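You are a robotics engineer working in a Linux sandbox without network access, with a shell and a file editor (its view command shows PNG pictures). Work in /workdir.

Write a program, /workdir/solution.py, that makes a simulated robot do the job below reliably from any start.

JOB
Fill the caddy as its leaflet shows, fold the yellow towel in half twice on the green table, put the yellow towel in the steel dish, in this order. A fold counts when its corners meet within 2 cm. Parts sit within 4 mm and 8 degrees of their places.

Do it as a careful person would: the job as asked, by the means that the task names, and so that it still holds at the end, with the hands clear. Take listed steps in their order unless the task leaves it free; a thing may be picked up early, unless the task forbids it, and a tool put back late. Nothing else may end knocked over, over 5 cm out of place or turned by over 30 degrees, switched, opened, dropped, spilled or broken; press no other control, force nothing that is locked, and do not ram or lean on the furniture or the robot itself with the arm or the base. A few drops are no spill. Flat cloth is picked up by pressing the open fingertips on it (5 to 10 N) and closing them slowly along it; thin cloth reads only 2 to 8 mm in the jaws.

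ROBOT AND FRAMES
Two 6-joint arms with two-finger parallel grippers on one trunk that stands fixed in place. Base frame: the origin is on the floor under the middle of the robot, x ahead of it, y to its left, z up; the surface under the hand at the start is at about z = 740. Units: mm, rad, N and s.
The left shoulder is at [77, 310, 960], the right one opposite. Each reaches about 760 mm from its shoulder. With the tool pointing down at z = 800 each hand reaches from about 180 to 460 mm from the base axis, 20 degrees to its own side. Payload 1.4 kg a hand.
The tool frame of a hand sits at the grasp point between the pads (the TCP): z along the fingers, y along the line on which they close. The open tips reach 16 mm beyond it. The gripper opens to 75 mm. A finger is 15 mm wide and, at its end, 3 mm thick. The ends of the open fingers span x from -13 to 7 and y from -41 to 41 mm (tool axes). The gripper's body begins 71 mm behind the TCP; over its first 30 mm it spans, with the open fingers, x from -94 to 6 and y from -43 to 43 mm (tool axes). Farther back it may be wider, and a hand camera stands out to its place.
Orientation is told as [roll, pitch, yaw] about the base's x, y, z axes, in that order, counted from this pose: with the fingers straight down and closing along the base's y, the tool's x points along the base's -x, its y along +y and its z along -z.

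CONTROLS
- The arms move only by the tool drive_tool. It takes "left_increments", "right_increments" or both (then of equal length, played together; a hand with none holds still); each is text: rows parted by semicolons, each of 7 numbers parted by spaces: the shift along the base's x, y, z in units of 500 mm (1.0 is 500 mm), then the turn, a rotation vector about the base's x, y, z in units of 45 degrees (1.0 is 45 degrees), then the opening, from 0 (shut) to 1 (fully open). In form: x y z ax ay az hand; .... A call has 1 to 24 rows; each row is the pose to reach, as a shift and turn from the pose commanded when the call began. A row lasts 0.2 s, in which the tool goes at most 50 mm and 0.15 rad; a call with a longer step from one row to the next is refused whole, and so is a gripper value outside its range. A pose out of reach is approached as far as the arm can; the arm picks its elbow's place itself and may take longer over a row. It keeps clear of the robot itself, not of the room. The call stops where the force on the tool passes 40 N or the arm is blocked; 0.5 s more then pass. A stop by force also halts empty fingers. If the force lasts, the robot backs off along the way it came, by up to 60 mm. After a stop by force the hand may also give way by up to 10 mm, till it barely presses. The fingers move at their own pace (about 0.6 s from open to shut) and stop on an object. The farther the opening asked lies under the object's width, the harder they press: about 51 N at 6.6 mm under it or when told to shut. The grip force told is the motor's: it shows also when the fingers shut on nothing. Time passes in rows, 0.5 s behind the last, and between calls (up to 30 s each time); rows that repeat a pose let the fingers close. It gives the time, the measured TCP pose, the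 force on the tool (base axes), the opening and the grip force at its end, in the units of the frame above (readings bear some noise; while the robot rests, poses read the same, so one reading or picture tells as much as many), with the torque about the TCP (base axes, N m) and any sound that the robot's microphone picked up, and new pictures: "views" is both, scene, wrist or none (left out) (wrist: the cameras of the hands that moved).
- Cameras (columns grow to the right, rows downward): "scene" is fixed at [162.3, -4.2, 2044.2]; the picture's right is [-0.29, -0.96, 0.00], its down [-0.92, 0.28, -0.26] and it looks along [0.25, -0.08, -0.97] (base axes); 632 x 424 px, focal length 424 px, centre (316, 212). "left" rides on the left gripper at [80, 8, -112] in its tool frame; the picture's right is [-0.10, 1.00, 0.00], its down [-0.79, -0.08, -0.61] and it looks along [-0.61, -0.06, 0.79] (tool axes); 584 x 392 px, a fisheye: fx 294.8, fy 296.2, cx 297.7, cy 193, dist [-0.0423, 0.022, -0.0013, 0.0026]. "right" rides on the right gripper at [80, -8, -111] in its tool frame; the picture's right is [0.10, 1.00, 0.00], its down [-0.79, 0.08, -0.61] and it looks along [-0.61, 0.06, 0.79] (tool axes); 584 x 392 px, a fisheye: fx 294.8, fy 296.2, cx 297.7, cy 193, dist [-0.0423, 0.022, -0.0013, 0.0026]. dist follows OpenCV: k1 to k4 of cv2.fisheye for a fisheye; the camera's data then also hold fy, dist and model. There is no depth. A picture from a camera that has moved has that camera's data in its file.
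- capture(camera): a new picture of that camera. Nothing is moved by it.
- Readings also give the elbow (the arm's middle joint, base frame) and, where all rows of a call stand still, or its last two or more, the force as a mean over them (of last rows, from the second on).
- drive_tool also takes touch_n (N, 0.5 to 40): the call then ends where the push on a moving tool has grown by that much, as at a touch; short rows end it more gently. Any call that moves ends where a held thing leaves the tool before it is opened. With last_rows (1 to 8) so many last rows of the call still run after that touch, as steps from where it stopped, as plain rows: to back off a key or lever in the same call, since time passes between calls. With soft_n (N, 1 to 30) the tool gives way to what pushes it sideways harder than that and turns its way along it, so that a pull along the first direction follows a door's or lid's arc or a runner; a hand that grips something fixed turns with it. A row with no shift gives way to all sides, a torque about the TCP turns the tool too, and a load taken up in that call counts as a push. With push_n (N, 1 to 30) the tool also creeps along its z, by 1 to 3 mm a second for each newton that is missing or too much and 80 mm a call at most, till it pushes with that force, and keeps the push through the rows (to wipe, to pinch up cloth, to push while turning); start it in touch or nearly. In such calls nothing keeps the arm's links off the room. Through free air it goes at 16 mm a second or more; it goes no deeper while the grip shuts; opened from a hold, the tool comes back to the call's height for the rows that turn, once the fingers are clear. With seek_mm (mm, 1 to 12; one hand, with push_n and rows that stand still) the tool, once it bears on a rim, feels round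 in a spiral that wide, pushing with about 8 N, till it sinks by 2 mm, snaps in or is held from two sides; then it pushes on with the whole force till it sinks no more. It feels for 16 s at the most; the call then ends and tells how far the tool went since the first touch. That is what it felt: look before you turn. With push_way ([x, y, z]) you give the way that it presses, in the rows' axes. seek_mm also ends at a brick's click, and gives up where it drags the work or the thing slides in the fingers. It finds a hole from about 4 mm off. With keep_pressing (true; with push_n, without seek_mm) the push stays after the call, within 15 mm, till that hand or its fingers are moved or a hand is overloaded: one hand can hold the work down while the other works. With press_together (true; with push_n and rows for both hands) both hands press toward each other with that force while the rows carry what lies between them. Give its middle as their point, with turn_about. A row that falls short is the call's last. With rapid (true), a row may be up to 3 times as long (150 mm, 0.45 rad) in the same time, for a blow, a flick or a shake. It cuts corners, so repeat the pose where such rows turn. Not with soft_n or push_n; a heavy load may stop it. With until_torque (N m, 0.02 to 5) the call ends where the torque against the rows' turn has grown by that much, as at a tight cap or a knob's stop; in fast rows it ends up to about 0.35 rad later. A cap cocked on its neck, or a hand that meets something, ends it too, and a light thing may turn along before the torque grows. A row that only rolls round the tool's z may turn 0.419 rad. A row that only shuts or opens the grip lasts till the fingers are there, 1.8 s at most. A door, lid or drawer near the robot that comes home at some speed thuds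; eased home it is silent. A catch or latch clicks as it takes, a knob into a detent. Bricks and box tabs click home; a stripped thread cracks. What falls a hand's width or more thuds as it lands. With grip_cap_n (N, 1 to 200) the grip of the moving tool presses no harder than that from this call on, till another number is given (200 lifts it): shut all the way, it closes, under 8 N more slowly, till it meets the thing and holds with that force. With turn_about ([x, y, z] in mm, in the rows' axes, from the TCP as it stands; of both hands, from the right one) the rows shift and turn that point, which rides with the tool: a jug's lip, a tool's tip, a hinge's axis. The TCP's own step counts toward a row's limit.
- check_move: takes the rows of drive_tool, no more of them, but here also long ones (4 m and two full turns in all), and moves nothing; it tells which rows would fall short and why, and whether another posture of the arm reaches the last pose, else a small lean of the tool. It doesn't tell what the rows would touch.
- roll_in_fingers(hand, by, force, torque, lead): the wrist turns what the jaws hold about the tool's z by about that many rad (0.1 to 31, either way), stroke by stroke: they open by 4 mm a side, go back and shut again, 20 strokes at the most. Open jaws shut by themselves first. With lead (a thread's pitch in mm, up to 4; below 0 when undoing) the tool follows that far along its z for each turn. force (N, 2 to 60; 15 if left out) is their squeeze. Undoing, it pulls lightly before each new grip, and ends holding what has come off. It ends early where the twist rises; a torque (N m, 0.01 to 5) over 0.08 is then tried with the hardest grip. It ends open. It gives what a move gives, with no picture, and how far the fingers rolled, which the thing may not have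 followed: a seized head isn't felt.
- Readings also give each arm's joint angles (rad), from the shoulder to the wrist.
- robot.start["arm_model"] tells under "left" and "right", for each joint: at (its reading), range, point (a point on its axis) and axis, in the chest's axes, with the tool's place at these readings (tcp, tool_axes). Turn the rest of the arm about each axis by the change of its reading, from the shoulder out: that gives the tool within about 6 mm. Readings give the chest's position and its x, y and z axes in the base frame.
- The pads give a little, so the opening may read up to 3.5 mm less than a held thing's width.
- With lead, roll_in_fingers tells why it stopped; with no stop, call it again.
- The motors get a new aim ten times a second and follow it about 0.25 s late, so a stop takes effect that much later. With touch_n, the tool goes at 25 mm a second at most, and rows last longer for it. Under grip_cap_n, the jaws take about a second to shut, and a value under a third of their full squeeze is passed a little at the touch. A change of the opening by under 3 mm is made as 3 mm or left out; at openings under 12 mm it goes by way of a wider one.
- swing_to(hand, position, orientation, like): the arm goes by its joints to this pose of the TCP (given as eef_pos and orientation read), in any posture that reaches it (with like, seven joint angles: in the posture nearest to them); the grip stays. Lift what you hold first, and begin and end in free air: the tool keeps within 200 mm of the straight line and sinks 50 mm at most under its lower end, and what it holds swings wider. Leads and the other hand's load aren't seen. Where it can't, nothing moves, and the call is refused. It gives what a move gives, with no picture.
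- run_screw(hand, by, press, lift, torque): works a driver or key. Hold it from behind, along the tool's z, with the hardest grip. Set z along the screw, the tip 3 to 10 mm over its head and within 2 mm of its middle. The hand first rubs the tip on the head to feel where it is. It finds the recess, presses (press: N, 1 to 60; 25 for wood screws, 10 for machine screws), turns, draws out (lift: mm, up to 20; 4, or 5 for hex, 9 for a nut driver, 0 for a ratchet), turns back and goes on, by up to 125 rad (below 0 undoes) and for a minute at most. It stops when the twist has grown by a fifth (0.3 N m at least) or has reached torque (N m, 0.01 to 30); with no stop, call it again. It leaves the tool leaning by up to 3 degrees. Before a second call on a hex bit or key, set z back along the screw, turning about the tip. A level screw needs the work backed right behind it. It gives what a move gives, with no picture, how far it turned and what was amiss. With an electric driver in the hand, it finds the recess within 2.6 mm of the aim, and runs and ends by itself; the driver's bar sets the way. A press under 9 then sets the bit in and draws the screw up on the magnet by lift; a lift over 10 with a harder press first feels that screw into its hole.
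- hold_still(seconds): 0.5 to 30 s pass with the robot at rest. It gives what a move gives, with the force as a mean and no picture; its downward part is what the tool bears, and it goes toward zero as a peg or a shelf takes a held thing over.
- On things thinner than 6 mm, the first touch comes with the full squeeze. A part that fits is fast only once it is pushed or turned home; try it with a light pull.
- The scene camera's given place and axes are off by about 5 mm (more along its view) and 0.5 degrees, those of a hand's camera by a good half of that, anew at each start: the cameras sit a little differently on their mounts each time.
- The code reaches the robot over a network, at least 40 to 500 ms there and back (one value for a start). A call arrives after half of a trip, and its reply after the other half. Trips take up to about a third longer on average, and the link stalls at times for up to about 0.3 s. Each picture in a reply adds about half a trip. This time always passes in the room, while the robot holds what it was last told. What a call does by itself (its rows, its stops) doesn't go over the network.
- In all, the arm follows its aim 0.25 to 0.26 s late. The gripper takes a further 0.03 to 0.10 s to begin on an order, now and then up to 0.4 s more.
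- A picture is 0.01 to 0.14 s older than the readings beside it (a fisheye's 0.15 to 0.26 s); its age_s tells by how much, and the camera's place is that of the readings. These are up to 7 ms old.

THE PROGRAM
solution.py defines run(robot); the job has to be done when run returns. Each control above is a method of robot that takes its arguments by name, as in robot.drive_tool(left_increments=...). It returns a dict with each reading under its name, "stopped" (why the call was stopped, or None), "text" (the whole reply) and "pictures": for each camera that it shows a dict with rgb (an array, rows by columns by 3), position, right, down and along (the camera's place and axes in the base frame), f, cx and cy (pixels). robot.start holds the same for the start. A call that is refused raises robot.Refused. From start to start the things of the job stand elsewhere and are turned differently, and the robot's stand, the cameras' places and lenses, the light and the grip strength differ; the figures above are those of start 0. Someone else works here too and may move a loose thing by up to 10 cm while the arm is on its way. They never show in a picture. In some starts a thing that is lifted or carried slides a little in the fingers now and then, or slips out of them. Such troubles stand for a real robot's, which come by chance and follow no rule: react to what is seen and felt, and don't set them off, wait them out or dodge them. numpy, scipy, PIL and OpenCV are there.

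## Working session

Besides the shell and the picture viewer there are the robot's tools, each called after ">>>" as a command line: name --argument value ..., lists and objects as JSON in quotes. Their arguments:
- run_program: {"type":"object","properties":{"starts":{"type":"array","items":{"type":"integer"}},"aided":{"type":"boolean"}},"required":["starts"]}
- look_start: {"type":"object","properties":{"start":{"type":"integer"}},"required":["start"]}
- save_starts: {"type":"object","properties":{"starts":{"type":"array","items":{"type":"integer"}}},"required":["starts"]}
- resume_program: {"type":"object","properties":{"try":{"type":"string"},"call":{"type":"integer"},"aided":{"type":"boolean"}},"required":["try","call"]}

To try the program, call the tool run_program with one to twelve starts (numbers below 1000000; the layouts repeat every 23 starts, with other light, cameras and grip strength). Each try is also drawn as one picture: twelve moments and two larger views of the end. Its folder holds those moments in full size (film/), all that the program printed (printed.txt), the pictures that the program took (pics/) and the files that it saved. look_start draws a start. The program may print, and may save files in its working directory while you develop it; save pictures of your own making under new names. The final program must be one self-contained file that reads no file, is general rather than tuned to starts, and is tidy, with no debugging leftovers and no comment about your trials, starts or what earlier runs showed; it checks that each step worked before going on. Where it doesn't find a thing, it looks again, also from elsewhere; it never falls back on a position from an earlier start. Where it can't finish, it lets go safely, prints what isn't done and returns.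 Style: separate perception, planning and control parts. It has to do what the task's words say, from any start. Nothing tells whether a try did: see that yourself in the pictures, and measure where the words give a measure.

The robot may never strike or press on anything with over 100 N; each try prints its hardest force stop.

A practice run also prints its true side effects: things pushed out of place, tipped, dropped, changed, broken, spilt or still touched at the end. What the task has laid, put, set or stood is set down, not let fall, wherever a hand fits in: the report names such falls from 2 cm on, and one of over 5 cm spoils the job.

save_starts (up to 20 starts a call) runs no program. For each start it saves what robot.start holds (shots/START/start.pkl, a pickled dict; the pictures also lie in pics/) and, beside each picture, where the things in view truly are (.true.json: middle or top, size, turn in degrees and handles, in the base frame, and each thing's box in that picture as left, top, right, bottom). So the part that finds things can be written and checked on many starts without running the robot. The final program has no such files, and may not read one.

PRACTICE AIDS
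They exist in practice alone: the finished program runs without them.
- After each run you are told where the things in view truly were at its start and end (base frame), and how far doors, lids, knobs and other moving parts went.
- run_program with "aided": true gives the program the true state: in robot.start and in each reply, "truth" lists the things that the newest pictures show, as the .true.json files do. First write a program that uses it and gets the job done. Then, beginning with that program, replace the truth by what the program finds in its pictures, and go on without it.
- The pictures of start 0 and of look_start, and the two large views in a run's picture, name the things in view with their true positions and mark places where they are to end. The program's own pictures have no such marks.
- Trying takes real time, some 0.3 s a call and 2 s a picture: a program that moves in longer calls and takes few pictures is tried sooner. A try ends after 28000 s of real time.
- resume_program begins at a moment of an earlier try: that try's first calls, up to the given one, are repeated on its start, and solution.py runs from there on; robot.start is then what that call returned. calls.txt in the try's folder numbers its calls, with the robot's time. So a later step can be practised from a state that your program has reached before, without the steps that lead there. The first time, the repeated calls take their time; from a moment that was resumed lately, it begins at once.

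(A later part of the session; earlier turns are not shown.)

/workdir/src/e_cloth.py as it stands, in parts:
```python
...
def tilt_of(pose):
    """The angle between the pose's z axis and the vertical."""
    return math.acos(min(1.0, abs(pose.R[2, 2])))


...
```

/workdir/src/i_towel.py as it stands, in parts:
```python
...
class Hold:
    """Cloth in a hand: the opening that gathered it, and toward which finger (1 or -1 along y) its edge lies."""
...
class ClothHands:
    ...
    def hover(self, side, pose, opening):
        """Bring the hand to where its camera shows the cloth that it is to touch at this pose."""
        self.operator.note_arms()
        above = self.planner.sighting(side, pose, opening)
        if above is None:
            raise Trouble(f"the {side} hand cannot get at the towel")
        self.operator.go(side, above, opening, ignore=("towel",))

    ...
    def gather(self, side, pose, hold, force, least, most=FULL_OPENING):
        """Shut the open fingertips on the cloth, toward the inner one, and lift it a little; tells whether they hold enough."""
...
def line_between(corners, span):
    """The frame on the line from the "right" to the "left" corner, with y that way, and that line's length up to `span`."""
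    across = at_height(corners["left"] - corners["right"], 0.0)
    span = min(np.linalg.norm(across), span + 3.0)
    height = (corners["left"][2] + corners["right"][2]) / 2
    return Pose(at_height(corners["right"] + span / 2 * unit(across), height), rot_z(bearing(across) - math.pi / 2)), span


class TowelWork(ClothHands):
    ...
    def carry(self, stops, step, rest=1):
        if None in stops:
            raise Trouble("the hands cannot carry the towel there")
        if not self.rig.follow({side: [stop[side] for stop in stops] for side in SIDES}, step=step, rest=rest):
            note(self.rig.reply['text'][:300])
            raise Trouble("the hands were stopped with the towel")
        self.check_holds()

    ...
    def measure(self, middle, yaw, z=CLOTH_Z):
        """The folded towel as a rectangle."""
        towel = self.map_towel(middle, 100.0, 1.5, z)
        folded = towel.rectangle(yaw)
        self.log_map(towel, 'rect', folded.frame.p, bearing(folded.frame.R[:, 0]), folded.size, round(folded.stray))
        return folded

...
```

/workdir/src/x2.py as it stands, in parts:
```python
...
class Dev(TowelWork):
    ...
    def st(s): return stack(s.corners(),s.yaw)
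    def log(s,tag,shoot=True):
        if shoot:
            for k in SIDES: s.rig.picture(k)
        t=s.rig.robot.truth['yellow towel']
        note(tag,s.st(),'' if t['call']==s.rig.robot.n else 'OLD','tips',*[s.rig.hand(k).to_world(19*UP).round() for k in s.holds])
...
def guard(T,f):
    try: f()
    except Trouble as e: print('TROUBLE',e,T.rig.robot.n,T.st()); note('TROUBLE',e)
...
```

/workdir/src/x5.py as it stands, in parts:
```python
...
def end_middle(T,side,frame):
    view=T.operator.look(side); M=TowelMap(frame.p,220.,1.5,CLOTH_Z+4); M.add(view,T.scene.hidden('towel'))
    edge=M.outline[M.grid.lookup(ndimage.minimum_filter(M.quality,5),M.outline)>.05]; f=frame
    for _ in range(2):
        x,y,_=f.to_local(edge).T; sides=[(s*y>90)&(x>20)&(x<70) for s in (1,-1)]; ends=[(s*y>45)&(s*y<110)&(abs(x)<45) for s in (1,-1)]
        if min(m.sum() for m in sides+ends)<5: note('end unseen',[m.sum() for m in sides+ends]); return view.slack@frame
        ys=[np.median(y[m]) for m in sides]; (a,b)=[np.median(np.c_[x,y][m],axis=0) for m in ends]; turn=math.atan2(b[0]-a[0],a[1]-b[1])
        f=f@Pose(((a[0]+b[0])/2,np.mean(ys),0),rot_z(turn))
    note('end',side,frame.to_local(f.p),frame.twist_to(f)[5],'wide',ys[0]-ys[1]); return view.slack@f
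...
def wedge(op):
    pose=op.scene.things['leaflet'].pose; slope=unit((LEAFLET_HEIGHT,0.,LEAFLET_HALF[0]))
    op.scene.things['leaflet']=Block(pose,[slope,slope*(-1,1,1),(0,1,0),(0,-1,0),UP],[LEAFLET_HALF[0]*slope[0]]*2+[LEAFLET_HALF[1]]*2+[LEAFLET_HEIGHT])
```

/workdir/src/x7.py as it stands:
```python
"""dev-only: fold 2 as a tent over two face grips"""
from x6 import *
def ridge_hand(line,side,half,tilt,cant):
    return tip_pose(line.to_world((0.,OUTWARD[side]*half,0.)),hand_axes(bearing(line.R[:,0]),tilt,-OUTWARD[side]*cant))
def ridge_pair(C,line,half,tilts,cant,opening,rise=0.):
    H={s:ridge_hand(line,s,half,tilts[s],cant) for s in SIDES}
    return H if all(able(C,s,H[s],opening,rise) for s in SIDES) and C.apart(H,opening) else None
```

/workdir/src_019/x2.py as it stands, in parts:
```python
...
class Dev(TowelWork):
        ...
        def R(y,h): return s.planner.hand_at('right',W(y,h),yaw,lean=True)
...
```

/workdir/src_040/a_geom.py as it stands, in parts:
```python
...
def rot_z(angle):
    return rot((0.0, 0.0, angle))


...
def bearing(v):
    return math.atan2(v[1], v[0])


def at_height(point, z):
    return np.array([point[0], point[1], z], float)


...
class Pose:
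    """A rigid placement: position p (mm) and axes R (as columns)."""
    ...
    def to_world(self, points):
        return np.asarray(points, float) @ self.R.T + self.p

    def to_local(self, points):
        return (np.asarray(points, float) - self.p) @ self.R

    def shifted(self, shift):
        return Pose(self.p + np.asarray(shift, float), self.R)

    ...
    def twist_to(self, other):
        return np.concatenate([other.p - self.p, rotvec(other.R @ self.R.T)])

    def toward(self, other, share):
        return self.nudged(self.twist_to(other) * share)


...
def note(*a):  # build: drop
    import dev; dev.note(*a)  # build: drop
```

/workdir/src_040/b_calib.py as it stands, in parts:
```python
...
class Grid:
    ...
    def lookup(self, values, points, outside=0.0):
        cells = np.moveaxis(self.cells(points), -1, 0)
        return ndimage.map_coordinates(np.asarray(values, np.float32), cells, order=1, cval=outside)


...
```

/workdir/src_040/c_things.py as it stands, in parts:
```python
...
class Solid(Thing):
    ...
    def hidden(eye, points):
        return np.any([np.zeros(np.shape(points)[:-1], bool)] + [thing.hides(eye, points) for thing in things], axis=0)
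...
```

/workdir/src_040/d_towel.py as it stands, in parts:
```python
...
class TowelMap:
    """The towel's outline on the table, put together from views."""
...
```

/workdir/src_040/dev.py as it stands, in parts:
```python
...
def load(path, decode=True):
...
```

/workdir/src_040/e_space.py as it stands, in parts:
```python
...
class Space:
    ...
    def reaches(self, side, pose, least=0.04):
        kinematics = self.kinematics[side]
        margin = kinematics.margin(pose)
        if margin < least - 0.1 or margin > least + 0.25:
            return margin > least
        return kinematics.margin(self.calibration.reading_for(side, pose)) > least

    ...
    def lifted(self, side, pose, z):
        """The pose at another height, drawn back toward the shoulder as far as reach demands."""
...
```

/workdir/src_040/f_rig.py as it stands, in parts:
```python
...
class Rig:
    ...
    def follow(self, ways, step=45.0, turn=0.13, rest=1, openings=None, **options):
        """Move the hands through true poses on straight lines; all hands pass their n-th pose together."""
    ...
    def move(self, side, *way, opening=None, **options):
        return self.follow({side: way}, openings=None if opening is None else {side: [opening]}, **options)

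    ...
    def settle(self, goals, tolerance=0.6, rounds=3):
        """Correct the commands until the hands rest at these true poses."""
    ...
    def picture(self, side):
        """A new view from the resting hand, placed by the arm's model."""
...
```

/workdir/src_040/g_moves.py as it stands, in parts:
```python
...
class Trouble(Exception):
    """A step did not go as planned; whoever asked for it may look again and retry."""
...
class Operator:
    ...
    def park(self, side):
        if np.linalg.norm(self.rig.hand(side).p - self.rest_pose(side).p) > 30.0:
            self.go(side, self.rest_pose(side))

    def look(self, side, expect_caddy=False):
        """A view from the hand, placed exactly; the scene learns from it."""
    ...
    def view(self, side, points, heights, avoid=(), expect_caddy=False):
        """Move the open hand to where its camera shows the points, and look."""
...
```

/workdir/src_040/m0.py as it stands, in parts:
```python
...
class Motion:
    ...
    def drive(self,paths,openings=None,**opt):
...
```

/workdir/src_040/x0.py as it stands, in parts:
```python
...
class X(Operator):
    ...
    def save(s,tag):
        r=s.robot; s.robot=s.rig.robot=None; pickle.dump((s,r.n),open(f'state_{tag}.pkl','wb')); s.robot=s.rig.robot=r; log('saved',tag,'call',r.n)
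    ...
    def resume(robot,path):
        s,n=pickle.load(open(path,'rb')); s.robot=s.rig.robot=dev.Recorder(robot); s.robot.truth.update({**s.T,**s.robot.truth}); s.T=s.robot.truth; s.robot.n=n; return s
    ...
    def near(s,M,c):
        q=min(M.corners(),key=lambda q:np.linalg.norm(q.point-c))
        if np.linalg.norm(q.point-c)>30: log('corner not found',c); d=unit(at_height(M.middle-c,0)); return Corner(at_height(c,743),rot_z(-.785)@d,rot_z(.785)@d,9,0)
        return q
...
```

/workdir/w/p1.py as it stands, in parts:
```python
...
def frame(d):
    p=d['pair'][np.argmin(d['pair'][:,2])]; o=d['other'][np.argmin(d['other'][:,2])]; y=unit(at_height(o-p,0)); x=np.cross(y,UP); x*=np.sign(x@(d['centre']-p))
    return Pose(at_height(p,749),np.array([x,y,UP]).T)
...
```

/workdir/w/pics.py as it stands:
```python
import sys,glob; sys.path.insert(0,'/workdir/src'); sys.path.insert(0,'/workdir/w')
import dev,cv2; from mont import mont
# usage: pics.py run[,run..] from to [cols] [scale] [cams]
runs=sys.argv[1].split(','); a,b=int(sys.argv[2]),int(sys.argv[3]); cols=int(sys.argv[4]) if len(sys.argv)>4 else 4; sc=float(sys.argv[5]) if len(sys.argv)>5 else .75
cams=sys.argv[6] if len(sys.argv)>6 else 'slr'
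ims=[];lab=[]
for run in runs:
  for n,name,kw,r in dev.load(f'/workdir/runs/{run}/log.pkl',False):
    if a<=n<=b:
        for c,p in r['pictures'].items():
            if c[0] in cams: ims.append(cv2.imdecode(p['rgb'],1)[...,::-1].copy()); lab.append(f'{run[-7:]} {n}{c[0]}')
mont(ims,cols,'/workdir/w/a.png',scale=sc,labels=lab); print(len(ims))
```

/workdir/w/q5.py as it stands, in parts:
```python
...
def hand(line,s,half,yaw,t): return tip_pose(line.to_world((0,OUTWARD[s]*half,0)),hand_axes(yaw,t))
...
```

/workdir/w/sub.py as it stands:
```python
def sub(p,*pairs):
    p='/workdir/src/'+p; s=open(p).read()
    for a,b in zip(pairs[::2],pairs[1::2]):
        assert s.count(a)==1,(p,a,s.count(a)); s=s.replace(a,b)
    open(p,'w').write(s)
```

```bash
cd /workdir; cat >> src/x7.py <<'E'
def end_seen(T,side,frame):
    """the middle of the folded towel's long side near this frame (x inward), in true terms"""
    op=T.operator; view=op.view(side,frame.to_world([(x,y,0) for x in (-20,60) for y in (-150,0,150)]),(260.,300.,340.))
    M=TowelMap(frame.p,230.,1.5,CLOTH_Z+4); M.add(view,T.scene.hidden('towel'))
    edge=M.outline[M.grid.lookup(ndimage.minimum_filter(M.quality,5),M.outline)>.05]; f=frame
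    for _ in range(3):
        x,y,_=f.to_local(edge).T; sides=[(s*y>90)&(x>20)&(x<70) for s in (1,-1)]; ends=[(s*y>45)&(s*y<110)&(abs(x)<45) for s in (1,-1)]
        if min(m.sum() for m in sides+ends)<5: note('end unseen',[m.sum() for m in sides+ends]); return frame
        ys=[np.median(y[m]) for m in sides]; (a,b)=[np.median(np.c_[x,y][m],axis=0) for m in ends]; turn=math.atan2(b[0]-a[0],a[1]-b[1])
        f=f@Pose(((a[0]+b[0])/2,np.mean(ys),0),rot_z(turn))
    note('end',side,frame.to_local(f.p),frame.twist_to(f)[5],'wide',ys[0]-ys[1]); return f
def take_edge(T,side,end,off,tilt):
    """end: frame on the edge, x inward"""
    s=OUTWARD[side]; line=Pose(end.p,rot_z(bearing(end.R[:,0])+s*math.pi/2))
    for g in BY_EDGE[2]:
        at=Pose(at_height(line.to_world((off,-s*(g.opening/2-g.out),0)),TABLE_Z+g.height),line.R)
        pose=ridge_hand(at,side,0.,tilt,g.cant); T.hover(side,pose,g.opening); pose=T.operator.look(side).slack@pose
        if T.gather(side,pose,Hold(g.opening,s),g.force,g.least): return line
    raise Trouble('no hold')
def tips(T): return {s:T.rig.hand(s).to_world(19*UP) for s in SIDES}
def tent(T,F,off=(15.,15.),tilt=.3,turn=.8,pull=6.,cants=(1.3,1.3,1.2,1.05,.9),end=(370,-100,0.),ST=((180,170),(165,125),(110,80),(55,45),(0,18))):
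    op,rig,C=T.operator,T.rig,T.planner; op.park('left'); T.yaw=bearing(F.frame.R[:,0]); T.log('start',False)
    far=Pose(at_height(F.frame.to_world((F.size[0]/2,0,0)),TABLE_Z),F.frame.R@rot_z(math.pi)); near=Pose(at_height(F.frame.to_world((-F.size[0]/2,0,0)),TABLE_Z),F.frame.R)
    line=take_edge(T,'right',far,off[1],tilt); T.log('one')
    pivot=near.to_world((-20,0,0)); grip=Pose(at_height(tips(T)['right'],TABLE_Z+20),line.R)
    def swung(P,t): return Pose(pivot+rot_z(-t)@(P.p-pivot)+20*t*(rot_z(-t)@near.R[:,0]),rot_z(-t)@P.R)
    rig.move('right',*[ridge_hand(swung(grip,k*turn),'right',0.,tilt,.14+.46*min(2*k,1)) for k in np.linspace(0,1,6)[1:]],step=12); T.yaw=bearing(swung(near,turn).R[:,0]); T.log('tugged')
    hem=swung(near,turn).shifted(10*swung(near,turn).R[:,0]); hem=end_seen(T,'left',hem)
    take_edge(T,'left',hem,off[0],tilt); T.log('both')
    now,span=line_between({s:at_height(p,TABLE_Z) for s,p in tips(T).items()},300.); half=(span+pull)/2; note('span',span)
    E=Pose((*end[:2],TABLE_Z),rot_z(end[2])); T_=dict(left=tilt,right=tilt)
    def best(l,c): return next((H for H in (ridge_pair(C,l,half,T_,k,10.) for k in np.arange(c,.19,-.1)) if H),None)
    stops=[best(E.shifted(s*E.R[:,0]+h*UP),c) for (s,h),c in zip(ST,cants)]; first=E.shifted(ST[0][0]*E.R[:,0]+ST[0][1]*UP)
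    ups=[best(l,c) for l,c in ((now.shifted(40*UP),.7),(now.shifted(100*UP).toward(first,.15),1.),(now.shifted(170*UP).toward(first,.5),1.2))]
    note('cants',[H and round(tilt_of(H['left']),1) for H in ups+stops])
    T.carry([u for u in ups if u]+stops[:1],20.,3); T.yaw=end[2]; T.log('over'); note('widths',[rig.arms[s].width for s in SIDES],np.linalg.norm(np.subtract(*tips(T).values())))
    T.carry(stops[1:3],14.); T.log('half'); T.carry(stops[3:],14.); rig.settle(stops[-1],1.5,1); T.log('laid'); c=cants[-1]
    T.holds={}; ws=[10,16,20,22,22,22,22]; bs=[0,0,4,12,22,34,50]
    rig.drive({s:[rig.arms[s].aim.shifted((w-6)/3*UP+b*OUTWARD[s]*E.R[:,1]+.3*b*UP) for w,b in zip(ws,bs)] for s in SIDES},{s:ws for s in SIDES}); T.log('out')
    rig.follow({s:[T.space.lifted(s,rig.hand(s),rig.hand(s).p[2]+70)] for s in SIDES},step=25)
    F=T.measure(E.to_world((55,0,0)),end[2]); T.yaw=bearing(F.frame.R[:,0]); print('f2',rig.robot.n,T.st()); note('==',T.st()); save(op,'f2',F); return F
E
cat > solution.py <<'E'
import sys; sys.path.insert(0,'/workdir/src')
from x7 import *
def run(robot):
    op,F,_=resume(robot,'/workdir/runs/022_start54/state_f1b.pkl'); T=Dev(op); wedge(op)
    guard(T,lambda:tent(T,F))
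E
cat w/fake.py | head -60
```

```text
"""offline smoke test of sites"""
import sys,os,glob,time; sys.path.insert(0,'/workdir/w'); sys.path.insert(0,'/workdir/src'); os.chdir('/tmp/rp')
from x2 import *
np.set_printoptions(precision=0,suppress=True,linewidth=200); seen=set()
R0=Rectangle(Pose((0,0,0),np.eye(3)),np.array([200.,278.]))
for r in sorted(glob.glob('/workdir/runs/0[12][289]*/state_caddy.pkl'),reverse=True):
    n=int(r.split('start')[1].split('/')[0])
    if n%23 in seen: continue
    seen.add(n%23); op=pickle.load(open(r,'rb'))[0]; C=ClothPlanner(op.space); y=C.caddy_berth(); cal=op.calibration
    if y>cal.caddy.p[1]: cal.state[cal.CADDY][1]=y; op.scene.follow_caddy()
    pin=lambda f:{s:f.pinch(s,R0.corner(-1,OUTWARD[s])) for s in SIDES}
    t=time.time(); S=[C.fold_site(pin(FIRST_FOLD)),C.flat_site(pin(FIRST_FOLD))]; more=''
    if S[0]:
        f=Rectangle(S[0].shifted(100*S[0].R[:,0]),np.array([200.,280.])); tug=C.side_tug(f); L=Pose(f.frame.to_world((tug.cost,120,0)),f.frame.R@rot_z(-math.pi/2))
        sw=C.swing(pin(SECOND_FOLD),L); more=[int(tug.cost)]
        if sw: E=sw[-1]; h=C.hem_hands(pin(SECOND_FOLD),E,200.,242,20); more+=[L.p[:2],E.p[:2],round(bearing(E.R[:,0]),2),[round(math.asin(h[s].R[2,1]),2) for s in SIDES],round(C.room_for(Rectangle(E.shifted(121*E.R[:,0]),np.array([278,200.]))))]
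    print(n,n%23,'caddy',cal.caddy.p[:2],'dish',op.scene.things['dish'].pose.p[:2],*[s and (*s.p[:2].astype(int).tolist(),round(bearing(s.R[:,0]),2)) for s in S],*more,'%.0fs'%(time.time()-t))
```

>>> resume_program --try "022_start54" --call 333 --aided true

```text
start 54: the program ran to its end; ended at 599 s after 19 calls; force stops 0; side effects: face towel is still touched; picture: runs/050_start54/film.png
truly, at the start (base frame, mm): wooden caddy middle [250.0, 231.0, 752.0], turned -95.0 degrees; lather bowl middle [384.0, 204.0, 761.0], turned -94.0 degrees; lather brush middle [252.0, 383.0, 785.0], turned -72.0 degrees; wax stick middle [560.0, 437.0, 768.0], turned -12.0 degrees; aftershave flask middle [431.0, 91.0, 785.0], turned -108.0 degrees; talc shaker middle [447.0, 218.0, 777.0], turned -97.0 degrees; beard oil middle [537.0, 152.0, 772.0], turned -37.0 degrees; soap cake middle [513.0, 29.0, 753.0], turned 155.0 degrees; bowl lid middle [487.0, 307.0, 753.0], turned 87.0 degrees; yellow towel middle [402.0, -67.0, 758.0], its own corners [[403.0, 20.0, 743.0], [307.0, -121.0, 749.0], [417.0, -231.0, 743.0], [489.0, -41.0, 743.0]], 35% lying open; green table top [510.0, -100.0, 740.0], turned -90.0 degrees; steel dish top [345.0, -485.0, 744.0], turned -90.0 degrees; caddy leaflet middle [725.0, 228.0, 873.0], turned -95.0 degrees; steel dish middle [345.0, -485.0, 755.0], turned -90.0 degrees
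truly, at the end (base frame, mm): wooden caddy middle [280.0, 257.0, 752.0], turned -90.0 degrees; lather bowl middle [267.0, 324.0, 768.0], turned -72.0 degrees; lather brush middle [301.0, 261.0, 792.0], turned -166.0 degrees; wax stick middle [251.0, 262.0, 775.0], turned -70.0 degrees; aftershave flask middle [299.0, 214.0, 792.0], turned -115.0 degrees; talc shaker middle [265.0, 170.0, 784.0], turned -118.0 degrees; beard oil middle [247.0, 217.0, 779.0], turned -90.0 degrees; bowl lid middle [268.0, 323.0, 796.0], turned 91.0 degrees; yellow towel middle [433.0, -59.0, 749.0], its own corners [[359.0, 93.0, 743.0], [364.0, 88.0, 750.0], [336.0, -187.0, 749.0], [321.0, -181.0, 743.0]], 47% lying open; green table top [510.0, -100.0, 740.0], turned -90.0 degrees; steel dish top [345.0, -485.0, 744.0], turned -90.0 degrees; caddy leaflet middle [725.0, 228.0, 873.0], turned -95.0 degrees; steel dish middle [345.0, -485.0, 755.0], turned -90.0 degrees
TROUBLE the left hand cannot get at the towel 352 pairs [359,93,743][7,0,7] [321,-181,743][15,7,6]
```

```bash
cd /workdir; cat runs/050_start54/dbg.txt | cut -c1-200; grep -c . runs/050_start54/calls.txt; python w/pics.py 050_start54 333 352 3 0.7 left,right 2>&1 | tail -2
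```

```text
333 start pairs [317,89,743][6,-3,7] [312,-184,743][15,-5,6] OLD tips
342 pinch right 48.0 11.0 tilt 18.77 width 5.8
345 one pairs [335,89,743][7,-4,7] [325,-180,743][15,-6,6]  tips [483. -40. 765.]
349 tugged pairs [358,93,743][7,2,7] [321,-181,743][15,7,6]  tips [488. -65. 767.]
352 end unseen [np.int64(29), np.int64(0), np.int64(10), np.int64(7)]
352 TROUBLE the left hand cannot get at the towel
352
6
```

View /workdir/w/a.png

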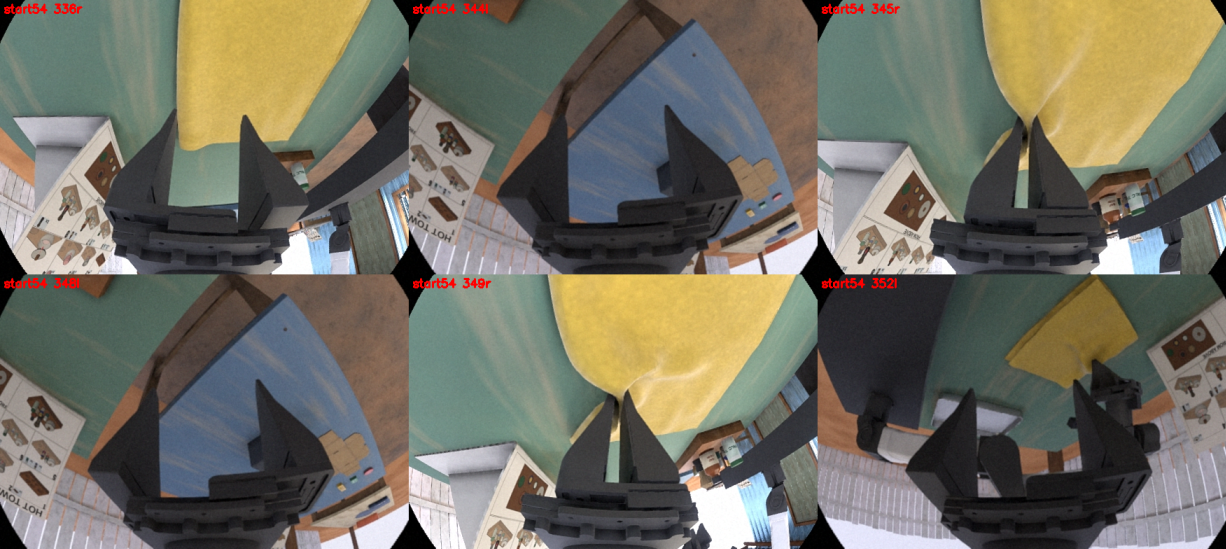

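```bash
cd /workdir; python - <<'E'
import sys; sys.path.insert(0,'src')
import dev
for n,name,kw,r in dev.load('runs/050_start54/log.pkl',False):
    if 345<=n+0<=352 or 12<=n<=19: print(n,name,r.get('stopped'),r['text'][:330].replace('\n',' '), [round(x,2) for x in r.get('right_joint angles',[])])
E
```

```text
345 capture None taken []
346 drive_tool None t: 589.5 left_eef_pos: [263.0, 521.9, 957.6] left_orientation: [0.028, -0.086, 0.756] left_wrist_force: [0.2, 1.0, 0.3] left_ft_torque: [0.02, -0.01, 0.01] left_grip_width: 75.0 left_finger_force: 0.0 left_joint angles: [-0.81, 0.197, 0.0, 1.686, 1.171, 1.593, -0.054] left_elbow: [110.0, 351.8, 1218.9] right_eef_pos: [504.4, -59 [0.43, 1.37, 0.0, 0.38, 1.39, 1.15, -0.95]
347 hold_still None t: 590.7 left_eef_pos: [262.9, 522.0, 957.6] left_orientation: [0.028, -0.086, 0.756] left_wrist_force: [1.7, 0.1, 0.2] left_mean force: [0.52, 0.2, 0.0] left_ft_torque: [0.02, -0.01, 0.03] left_grip_width: 75.0 left_finger_force: 0.1 left_joint angles: [-0.81, 0.197, 0.0, 1.686, 1.171, 1.593, -0.054] left_elbow: [110.0, 351.8,  [0.43, 1.37, 0.0, 0.4, 1.42, 1.15, -0.95]
348 capture None taken []
349 capture None taken []
350 drive_tool None t: 597.2 left_eef_pos: [246.5, 33.9, 1006.6] left_orientation: [0.014, -0.388, -1.009] left_wrist_force: [0.5, -0.6, 0.4] left_ft_torque: [0.01, 0.01, -0.02] left_grip_width: 75.0 left_finger_force: 0.1 left_joint angles: [0.963, 0.012, 0.0, 1.712, 1.028, 1.567, -0.042] left_elbow: [73.0, 280.9, 1223.9] right_eef_pos: [496.1, -6 [0.43, 1.37, 0.0, 0.4, 1.42, 1.15, -0.95]
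351 hold_still None t: 598.4 left_eef_pos: [246.5, 33.9, 1006.6] left_orientation: [0.014, -0.388, -1.009] left_wrist_force: [0.8, -0.5, -0.1] left_mean force: [0.73, -0.13, 0.06] left_ft_torque: [0.0, -0.02, -0.03] left_grip_width: 75.0 left_finger_force: 0.2 left_joint angles: [0.963, 0.012, 0.0, 1.712, 1.028, 1.567, -0.042] left_elbow: [73.0, 28 [0.43, 1.37, 0.0, 0.4, 1.42, 1.15, -0.95]
352 capture None taken []
```

```bash
cd /workdir; python - <<'E'
import sys; sys.path.insert(0,'src')
import dev
for n,name,kw,r in dev.load('runs/050_start54/log.pkl',False):
    if n==346: print(r['text'][-500:]); print(len(kw['right_increments'].split(';')))
E
sed -n 105,218p src/a_geom.py
```

```text
t_ft_torque: [-0.05, -0.17, 0.12]
right_grip_width: 5.8
right_finger_force: 43.3
right_joint angles: [0.428, 1.368, 0.0, 0.382, 1.393, 1.154, -0.948]
right_elbow: [313.0, -183.9, 1013.1]
right hand out of reach, approached as far as the arm can: row 3 (row 3: the arm can't take that pose from this posture; short by 4.0 mm and 0.035 rad)
right joints allow a turn about the tool's z of: [0.0, -1.047]
chest position: [-0.1, 0.1, 959.9]
chest axes: [[1.0, 0.0, 0.0], [0.0, 1.0, 0.0], [0.0, 0.0, 1.0]]
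16
    def __init__(self, model, chest):
        pick = list(self.MOVING)
        self.limits = np.array(model["range"], float)[pick]
        self.zero = np.array(model["at"], float)[pick]
        self.axes = np.array([unit(a) for a in np.array(model["axis"], float)[pick]])
        self.points = np.array(model["point"], float)[pick] + chest
        self.tool = Pose(np.array(model["tcp"]) + chest,
                         Rotation.from_matrix(np.array(model["tool_axes"]).T).as_matrix())
        self.tool, self.points, self.axes = self.chain(self.SQUARE)
        self.axes = np.round(self.axes)
        self.tool.R = FINGERS_DOWN.copy()
        self.zero = self.SQUARE
        self.base = self.points[0]
        self.upper = (self.points[2] - self.points[1])[[0, 2]]
        self.fore = (self.points[3] - self.points[2])[[0, 2]]
        self.drop = self.points[3][2] - self.points[4][2]
        self.wrist_in_tool = self.tool.to_local(at_height(self.points[5], self.points[4][2]))

    def chain(self, q):
        """The tool's pose, with a point on each joint's axis and that axis."""
        R, p = np.eye(3), np.zeros(3)
        points, axes = [], []
        for axis, point, turn in zip(self.axes, self.points, np.asarray(q) - self.zero):
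            points.append(R @ point + p)
            axes.append(R @ axis)
            step = rot(axis * turn)
            p = p + R @ (point - step @ point)
            R = R @ step
        return Pose(R @ self.tool.p + p, R @ self.tool.R), np.array(points), np.array(axes)

    def forward(self, q):
        return self.chain(q)[0]

    def inverse(self, pose):
        """Elbow-up joint angles and their least margin to any limit (negative: out of reach)."""
        wrist = pose.to_world(self.wrist_in_tool)
        azimuth = bearing(wrist - self.base)
        R = rot_z(-azimuth) @ pose.R
        z = R[:, 2]
        side = math.asin(min(1.0, max(-1.0, z[1])))
        pitch = math.atan2(-z[0], -z[2])
        rest = (rot((0.0, pitch, 0.0)) @ rot((side, 0.0, 0.0))).T @ R @ FINGERS_DOWN.T
        roll = math.atan2(rest[1, 0], rest[0, 0])
        out = math.hypot(*(wrist - self.base)[:2]) - (self.points[1][0] - self.base[0])
        u = out + self.drop * math.sin(pitch)
        v = wrist[2] - self.points[1][2] + self.drop * math.cos(pitch)
        a, b, c = math.hypot(*self.upper), math.hypot(*self.fore), math.hypot(u, v)
        stretch = (a + b - 6.0 - c) / 60.0
        c = min(max(c, abs(a - b) + 1.0), a + b - 1e-6)
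        inner = math.acos((a * a + c * c - b * b) / (2 * a * c))
        bend = math.pi - math.acos((a * a + b * b - c * c) / (2 * a * b))
        shoulder = math.atan2(u, v) - inner - math.atan2(*self.upper)
        elbow = bend - (math.atan2(*self.fore) - math.atan2(*self.upper))
        q = self.SQUARE + np.array([azimuth * self.axes[0][2], shoulder, elbow, pitch - shoulder - elbow,
                                    side * self.axes[4][0], roll * self.axes[5][2]])
        return q, min(stretch, float(np.min(q - self.limits[:, 0])), float(np.min(self.limits[:, 1] - q)))

    def margin(self, pose):
        return self.inverse(pose)[1]

    def azimuth(self, point):
        return bearing(np.asarray(point)[:2] - self.base[:2])


class Camera:
    """A pinhole or fisheye camera; the axes of its pose are the picture's right, down and along."""

    def __init__(self, picture, pose=None):
        self.picture = picture
        axes = np.array([picture["right"], picture["down"], picture["along"]], float).T
        self.pose = pose or Pose(picture["position"], Rotation.from_matrix(axes).as_matrix())
        self.focal = np.array([picture["f"], picture.get("fy", picture["f"])], float)
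        self.centre = np.array([picture["cx"], picture["cy"]], float)
        self.dist = np.array(picture["dist"], float) if picture.get("model") == "fisheye" else None
        self.height, self.width = picture["rgb"].shape[:2]

    def at(self, pose):
        return Camera(self.picture, pose)

    def _bend(self, theta):
        t2, k = theta * theta, self.dist
        return theta * (1 + t2 * (k[0] + t2 * (k[1] + t2 * (k[2] + t2 * k[3]))))

    def project_local(self, local):
        if self.dist is None:
            return local[..., :2] / np.maximum(local[..., 2:], 1e-6) * self.focal + self.centre
        across = np.maximum(np.hypot(local[..., 0], local[..., 1]), 1e-9)
        scale = self._bend(np.minimum(np.arctan2(across, local[..., 2]), 1.6)) / across
        return local[..., :2] * scale[..., None] * self.focal + self.centre

    def project(self, points):
        return self.project_local(self.pose.to_local(points))

    def local_rays(self, pixels):
        flat = (np.asarray(pixels, float) - self.centre) / self.focal
        size = np.maximum(np.linalg.norm(flat, axis=-1), 1e-9)
        if self.dist is None:
            theta = np.arctan(size)
        else:
            table = np.linspace(0.0, 1.6, 800)
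            theta = np.interp(size, self._bend(table), table)
        return np.concatenate([flat * (np.sin(theta) / size)[..., None], np.cos(theta)[..., None]], axis=-1)

    def rays(self, pixels):
        return self.local_rays(pixels) @ self.pose.R.T

    def on_plane(self, pixels, z):
        rays = self.rays(pixels)
        reach = (z - self.pose.p[2]) / np.minimum(rays[..., 2], -1e-3)
        return self.pose.p + rays * reach[..., None]


def note(*a):  # build: drop
    import dev; dev.note(*a)  # build: drop
```

```bash
cd /workdir; PYTHONPATH=w python - <<'E'
from sub import sub
sub('x7.py',"""rig.move('right',*[ridge_hand(swung(grip,k*turn),'right',0.,tilt,.14+.46*min(2*k,1)) for k in np.linspace(0,1,6)[1:]],step=12)""",
"""way=[next((p for p in (ridge_hand(swung(grip,k*turn),'right',0.,tilt,c) for c in np.arange(.14+.5*k,-.1,-.05)) if T.space.reaches('right',p,.12)),None) for k in np.linspace(0,1,6)[1:]]
    note('swing',[round(tilt_of(p),2) for p in way]); rig.move('right',*way,step=12)""")
E
```

```text
(no output)
```

>>> resume_program --try "022_start54" --call 333 --aided true

```text
start 54: the program ran to its end; ended at 652 s after 53 calls; force stops 0; side effects: none; picture: runs/051_start54/film.png
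truly, at the start (base frame, mm): wooden caddy middle [250.0, 231.0, 752.0], turned -95.0 degrees; lather bowl middle [384.0, 204.0, 761.0], turned -94.0 degrees; lather brush middle [252.0, 383.0, 785.0], turned -72.0 degrees; wax stick middle [560.0, 437.0, 768.0], turned -12.0 degrees; aftershave flask middle [431.0, 91.0, 785.0], turned -108.0 degrees; talc shaker middle [447.0, 218.0, 777.0], turned -97.0 degrees; beard oil middle [537.0, 152.0, 772.0], turned -37.0 degrees; soap cake middle [513.0, 29.0, 753.0], turned 155.0 degrees; bowl lid middle [487.0, 307.0, 753.0], turned 87.0 degrees; yellow towel middle [402.0, -67.0, 758.0], its own corners [[403.0, 20.0, 743.0], [307.0, -121.0, 749.0], [417.0, -231.0, 743.0], [489.0, -41.0, 743.0]], 35% lying open; green table top [510.0, -100.0, 740.0], turned -90.0 degrees; steel dish top [345.0, -485.0, 744.0], turned -90.0 degrees; caddy leaflet middle [725.0, 228.0, 873.0], turned -95.0 degrees; steel dish middle [345.0, -485.0, 755.0], turned -90.0 degrees
truly, at the end (base frame, mm): wooden caddy middle [280.0, 257.0, 752.0], turned -90.0 degrees; lather bowl middle [267.0, 324.0, 768.0], turned -72.0 degrees; lather brush middle [301.0, 261.0, 792.0], turned -166.0 degrees; wax stick middle [251.0, 262.0, 775.0], turned -70.0 degrees; aftershave flask middle [299.0, 214.0, 792.0], turned -115.0 degrees; talc shaker middle [265.0, 170.0, 784.0], turned -118.0 degrees; beard oil middle [247.0, 217.0, 779.0], turned -90.0 degrees; bowl lid middle [268.0, 323.0, 796.0], turned 91.0 degrees; yellow towel middle [411.0, -95.0, 752.0], its own corners [[481.0, 5.0, 748.0], [486.0, 7.0, 755.0], [438.0, -16.0, 743.0], [477.0, -3.0, 743.0]], 28% lying open; green table top [510.0, -100.0, 740.0], turned -90.0 degrees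; steel dish top [345.0, -485.0, 744.0], turned -90.0 degrees; label feeder middle [391.0, 880.0, 777.0], turned -90.0 degrees
f2 386 four 3201[477,-3,743] [-39,-12,0] [4,8,5] [9,10,12] max 53
```

```bash
cd /workdir; cat runs/051_start54/dbg.txt | cut -c1-200; python w/pics.py 051_start54 346 400 4 0.65 left,right 2>&1 | tail -2
```

```text
333 start pairs [317,89,743][6,-3,7] [312,-184,743][15,-5,6] OLD tips
342 pinch right 48.0 11.0 tilt 18.77 width 6.4
345 one pairs [329,87,743][6,-4,7] [323,-183,743][14,-5,6]  tips [483. -41. 762.]
345 swing [0.38, 0.45, 0.53, 0.61, 0.7]
349 tugged pairs [458,19,743][6,-7,7] [271,-182,743][16,-1,6]  tips [ 446. -195.  759.]
352 end left [ 9.2 23.3  0. ] 0.06 wide 267.75
361 pinch left 48.0 11.0 tilt 18.78 width 6.1
364 both pairs [445,10,743][6,0,9] [271,-177,743][17,-4,5]  tips [ 446. -195.  759.] [373. -83. 759.]
364 span 133.87
364 cants [0.8, 1.0, 1.2, 1.3, 1.3, 1.2, 1.1, 0.9]
368 over four 3201[557,-3,772] [-31,-15,9] [50,-6,38] [60,4,56] max 93  tips [ 549. -169.  906.] [550. -32. 907.]
368 widths [4.2, 6.1] 136.9
372 half four 2301[507,-17,743] [44,11,2] [58,17,3] [60,22,11] max 64  tips [ 478. -167.  819.] [480. -30. 815.]
377 laid four 2301[441,-18,743] [38,13,3] [41,20,10] [47,21,18] max 51  tips [ 371. -170.  761.] [373. -32. 763.]
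381 out four 3201[477,-3,743] [-39,-13,0] [4,8,5] [9,10,12] max 53  tips
386 rect four 3201[477,-3,743] [-39,-13,0] [4,8,5] [9,10,12] max 53 [413.6 -96.5 743. ] 0.03 [162.6 202.6] 5
386 == four 3201[477,-3,743] [-39,-12,0] [4,8,5] [9,10,12] max 53
386 saved f2
15
```

View /workdir/w/a.png

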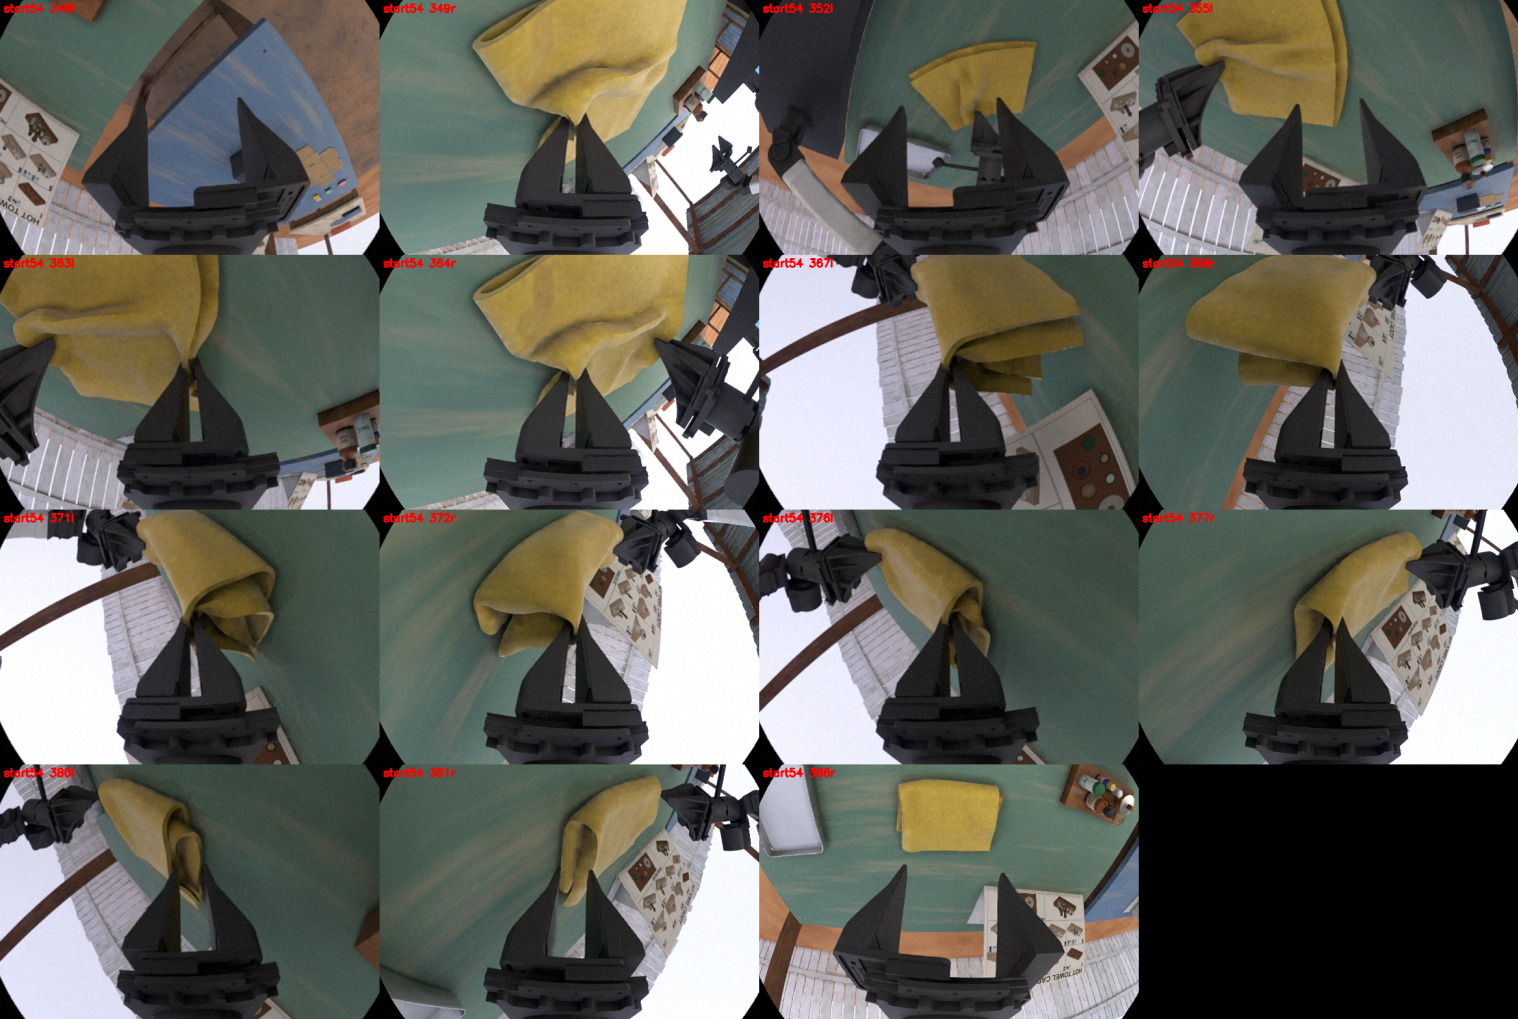

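```bash
cd /workdir; PYTHONPATH=w python - <<'E'
from sub import sub
sub('x7.py',"""    T.carry(stops[1:3],14.); T.log('half'); T.carry(stops[3:],14.); rig.settle(stops[-1],1.5,1); T.log('laid'); c=cants[-1]
""","""    for k,(path,step) in enumerate(PATHS):
        stops=[best(E.shifted(s*E.R[:,0]+h*UP),.9+.45*min((h-15)/60,1)) for s,h in path]
        if k: T.carry([best(E.shifted(70*E.R[:,0]+110*UP),1.3),stops[0]],30.,4); rig.picture('left'); T.log('over',False)
        T.carry(stops[1:3],step); rig.picture('left'); T.log('half',False); T.carry(stops[3:],step); rig.picture('left'); T.log('laid %d'%k,False)
""","def tips(T)","""PATHS=[([(215,170),(200,140),(110,125),(60,85),(25,50),(0,25)],14.),
       ([(215,170),(205,145),(70,135),(35,100),(10,60),(0,30)],14.),
       ([(215,170),(190,120),(80,100),(30,60),(0,30)],14.),
       ([(215,170),(150,135),(100,100),(40,55),(0,25)],45.)]
def tips(T)""","end=(370,-100,0.),ST=((180,170),","end=(340,-100,0.),ST=((215,170),","off=(15.,15.)","off=(10.,10.)")
E
```

```text
(no output)
```

>>> resume_program --try "022_start54" --call 333 --aided true

```text
start 54: the program ran to its end; ended at 692 s after 77 calls; force stops 0; side effects: none; picture: runs/052_start54/film.png
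truly, at the start (base frame, mm): wooden caddy middle [250.0, 231.0, 752.0], turned -95.0 degrees; lather bowl middle [384.0, 204.0, 761.0], turned -94.0 degrees; lather brush middle [252.0, 383.0, 785.0], turned -72.0 degrees; wax stick middle [560.0, 437.0, 768.0], turned -12.0 degrees; aftershave flask middle [431.0, 91.0, 785.0], turned -108.0 degrees; talc shaker middle [447.0, 218.0, 777.0], turned -97.0 degrees; beard oil middle [537.0, 152.0, 772.0], turned -37.0 degrees; soap cake middle [513.0, 29.0, 753.0], turned 155.0 degrees; bowl lid middle [487.0, 307.0, 753.0], turned 87.0 degrees; yellow towel middle [402.0, -67.0, 758.0], its own corners [[403.0, 20.0, 743.0], [307.0, -121.0, 749.0], [417.0, -231.0, 743.0], [489.0, -41.0, 743.0]], 35% lying open; green table top [510.0, -100.0, 740.0], turned -90.0 degrees; steel dish top [345.0, -485.0, 744.0], turned -90.0 degrees; caddy leaflet middle [725.0, 228.0, 873.0], turned -95.0 degrees; steel dish middle [345.0, -485.0, 755.0], turned -90.0 degrees
truly, at the end (base frame, mm): wooden caddy middle [280.0, 257.0, 752.0], turned -90.0 degrees; lather bowl middle [267.0, 324.0, 768.0], turned -72.0 degrees; lather brush middle [301.0, 261.0, 792.0], turned -166.0 degrees; wax stick middle [251.0, 262.0, 775.0], turned -70.0 degrees; aftershave flask middle [299.0, 214.0, 792.0], turned -115.0 degrees; talc shaker middle [265.0, 170.0, 784.0], turned -118.0 degrees; beard oil middle [247.0, 217.0, 779.0], turned -90.0 degrees; bowl lid middle [268.0, 323.0, 796.0], turned 91.0 degrees; yellow towel middle [385.0, -96.0, 752.0], its own corners [[465.0, 8.0, 743.0], [446.0, 11.0, 751.0], [389.0, -9.0, 743.0], [425.0, 9.0, 745.0]], 32% lying open; green table top [510.0, -100.0, 740.0], turned -90.0 degrees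; steel dish middle [345.0, -485.0, 755.0], turned -90.0 degrees
f2 410 four 0231[465,8,743] [-78,-7,0] [-40,6,2] [-18,6,8] max 78
```

```bash
cd /workdir; cat runs/052_start54/dbg.txt | cut -c1-200; python w/pics.py 052_start54 363 420 5 0.52 left 2>&1 | tail -2
```

```text
333 start pairs [317,89,743][6,-3,7] [312,-184,743][15,-5,6] OLD tips
342 pinch right 48.0 11.0 tilt 18.78 width 6.7
345 one pairs [324,84,743][6,-3,7] [328,-186,743][15,-4,6]  tips [484. -45. 763.]
345 swing [0.38, 0.45, 0.53, 0.61, 0.7]
349 tugged pairs [435,24,743][11,-8,8] [266,-196,743][16,0,6]  tips [ 445. -198.  759.]
352 end left [7.3 9.2 0. ] 0.15 wide 275.83
361 pinch left 48.0 11.0 tilt 18.77 width 4.0
364 both pairs [424,15,743][11,1,8] [269,-188,743][17,-7,6]  tips [ 445. -198.  759.] [358. -92. 757.]
364 span 137.39
364 cants [0.8, 0.8, 1.0, 1.3, 1.3, 1.2, 1.1, 0.9]
368 over four 3021[545,-3,786] [64,4,6] [-31,-12,11] [75,4,30] max 107  tips [ 557. -170.  904.] [554. -29. 907.]
368 widths [3.5, 6.6] 141.32
371 half four 0321[515,-2,746] [-45,-3,0] [-102,-14,3] [3,-1,20] max 106  tips [ 451. -169.  861.] [450. -28. 858.]
374 laid 0 four 0231[468,5,743] [-81,-18,0] [-40,-6,0] [-16,2,8] max 83  tips [ 341. -170.  767.] [342. -31. 768.]
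377 over four 3021[555,-5,791] [56,3,5] [-32,-18,11] [62,-2,27] max 95  tips [ 556. -172.  911.] [552. -32. 911.]
380 half four 3021[413,-4,750] [54,3,4] [-33,-17,12] [60,-1,25] max 94  tips [ 410. -170.  870.] [410. -28. 869.]
383 laid 1 four 0231[456,-1,743] [-101,-17,0] [-49,-1,0] [-17,0,7] max 102  tips [ 342. -170.  772.] [338. -29. 773.]
386 over four 3021[556,-3,790] [49,-1,2] [-40,-18,11] [55,-4,24] max 96  tips [ 555. -172.  910.] [552. -30. 909.]
389 half four 0231[504,2,743] [-81,-14,4] [-37,1,4] [-11,-1,11] max 82  tips [ 420. -169.  835.] [420. -28. 838.]
392 laid 2 four 0231[465,6,743] [-75,-15,0] [-39,1,2] [-18,2,9] max 76  tips [ 340. -170.  772.] [341. -30. 774.]
395 over four 3021[558,4,791] [53,-9,1] [-41,-19,10] [58,-6,23] max 100  tips [ 554. -171.  910.] [553. -30. 908.]
398 half four 0321[523,0,743] [-37,4,4] [-82,-11,5] [-9,2,12] max 83  tips [ 438. -170.  836.] [441. -30. 841.]
401 laid 3 four 0231[463,8,743] [-74,-17,0] [-39,1,3] [-18,4,9] max 76  tips [ 341. -171.  766.] [340. -31. 768.]
405 out four 0231[465,8,743] [-76,-17,0] [-40,1,2] [-19,3,8] max 78  tips
410 rect four 0231[465,8,743] [-76,-17,0] [-40,1,2] [-19,3,8] max 78 [385.8 -91.9 743. ] 0.13 [176.7 201.2] 6
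410 == four 0231[465,8,743] [-78,-7,0] [-40,6,2] [-18,6,8] max 78
410 saved f2
14
```

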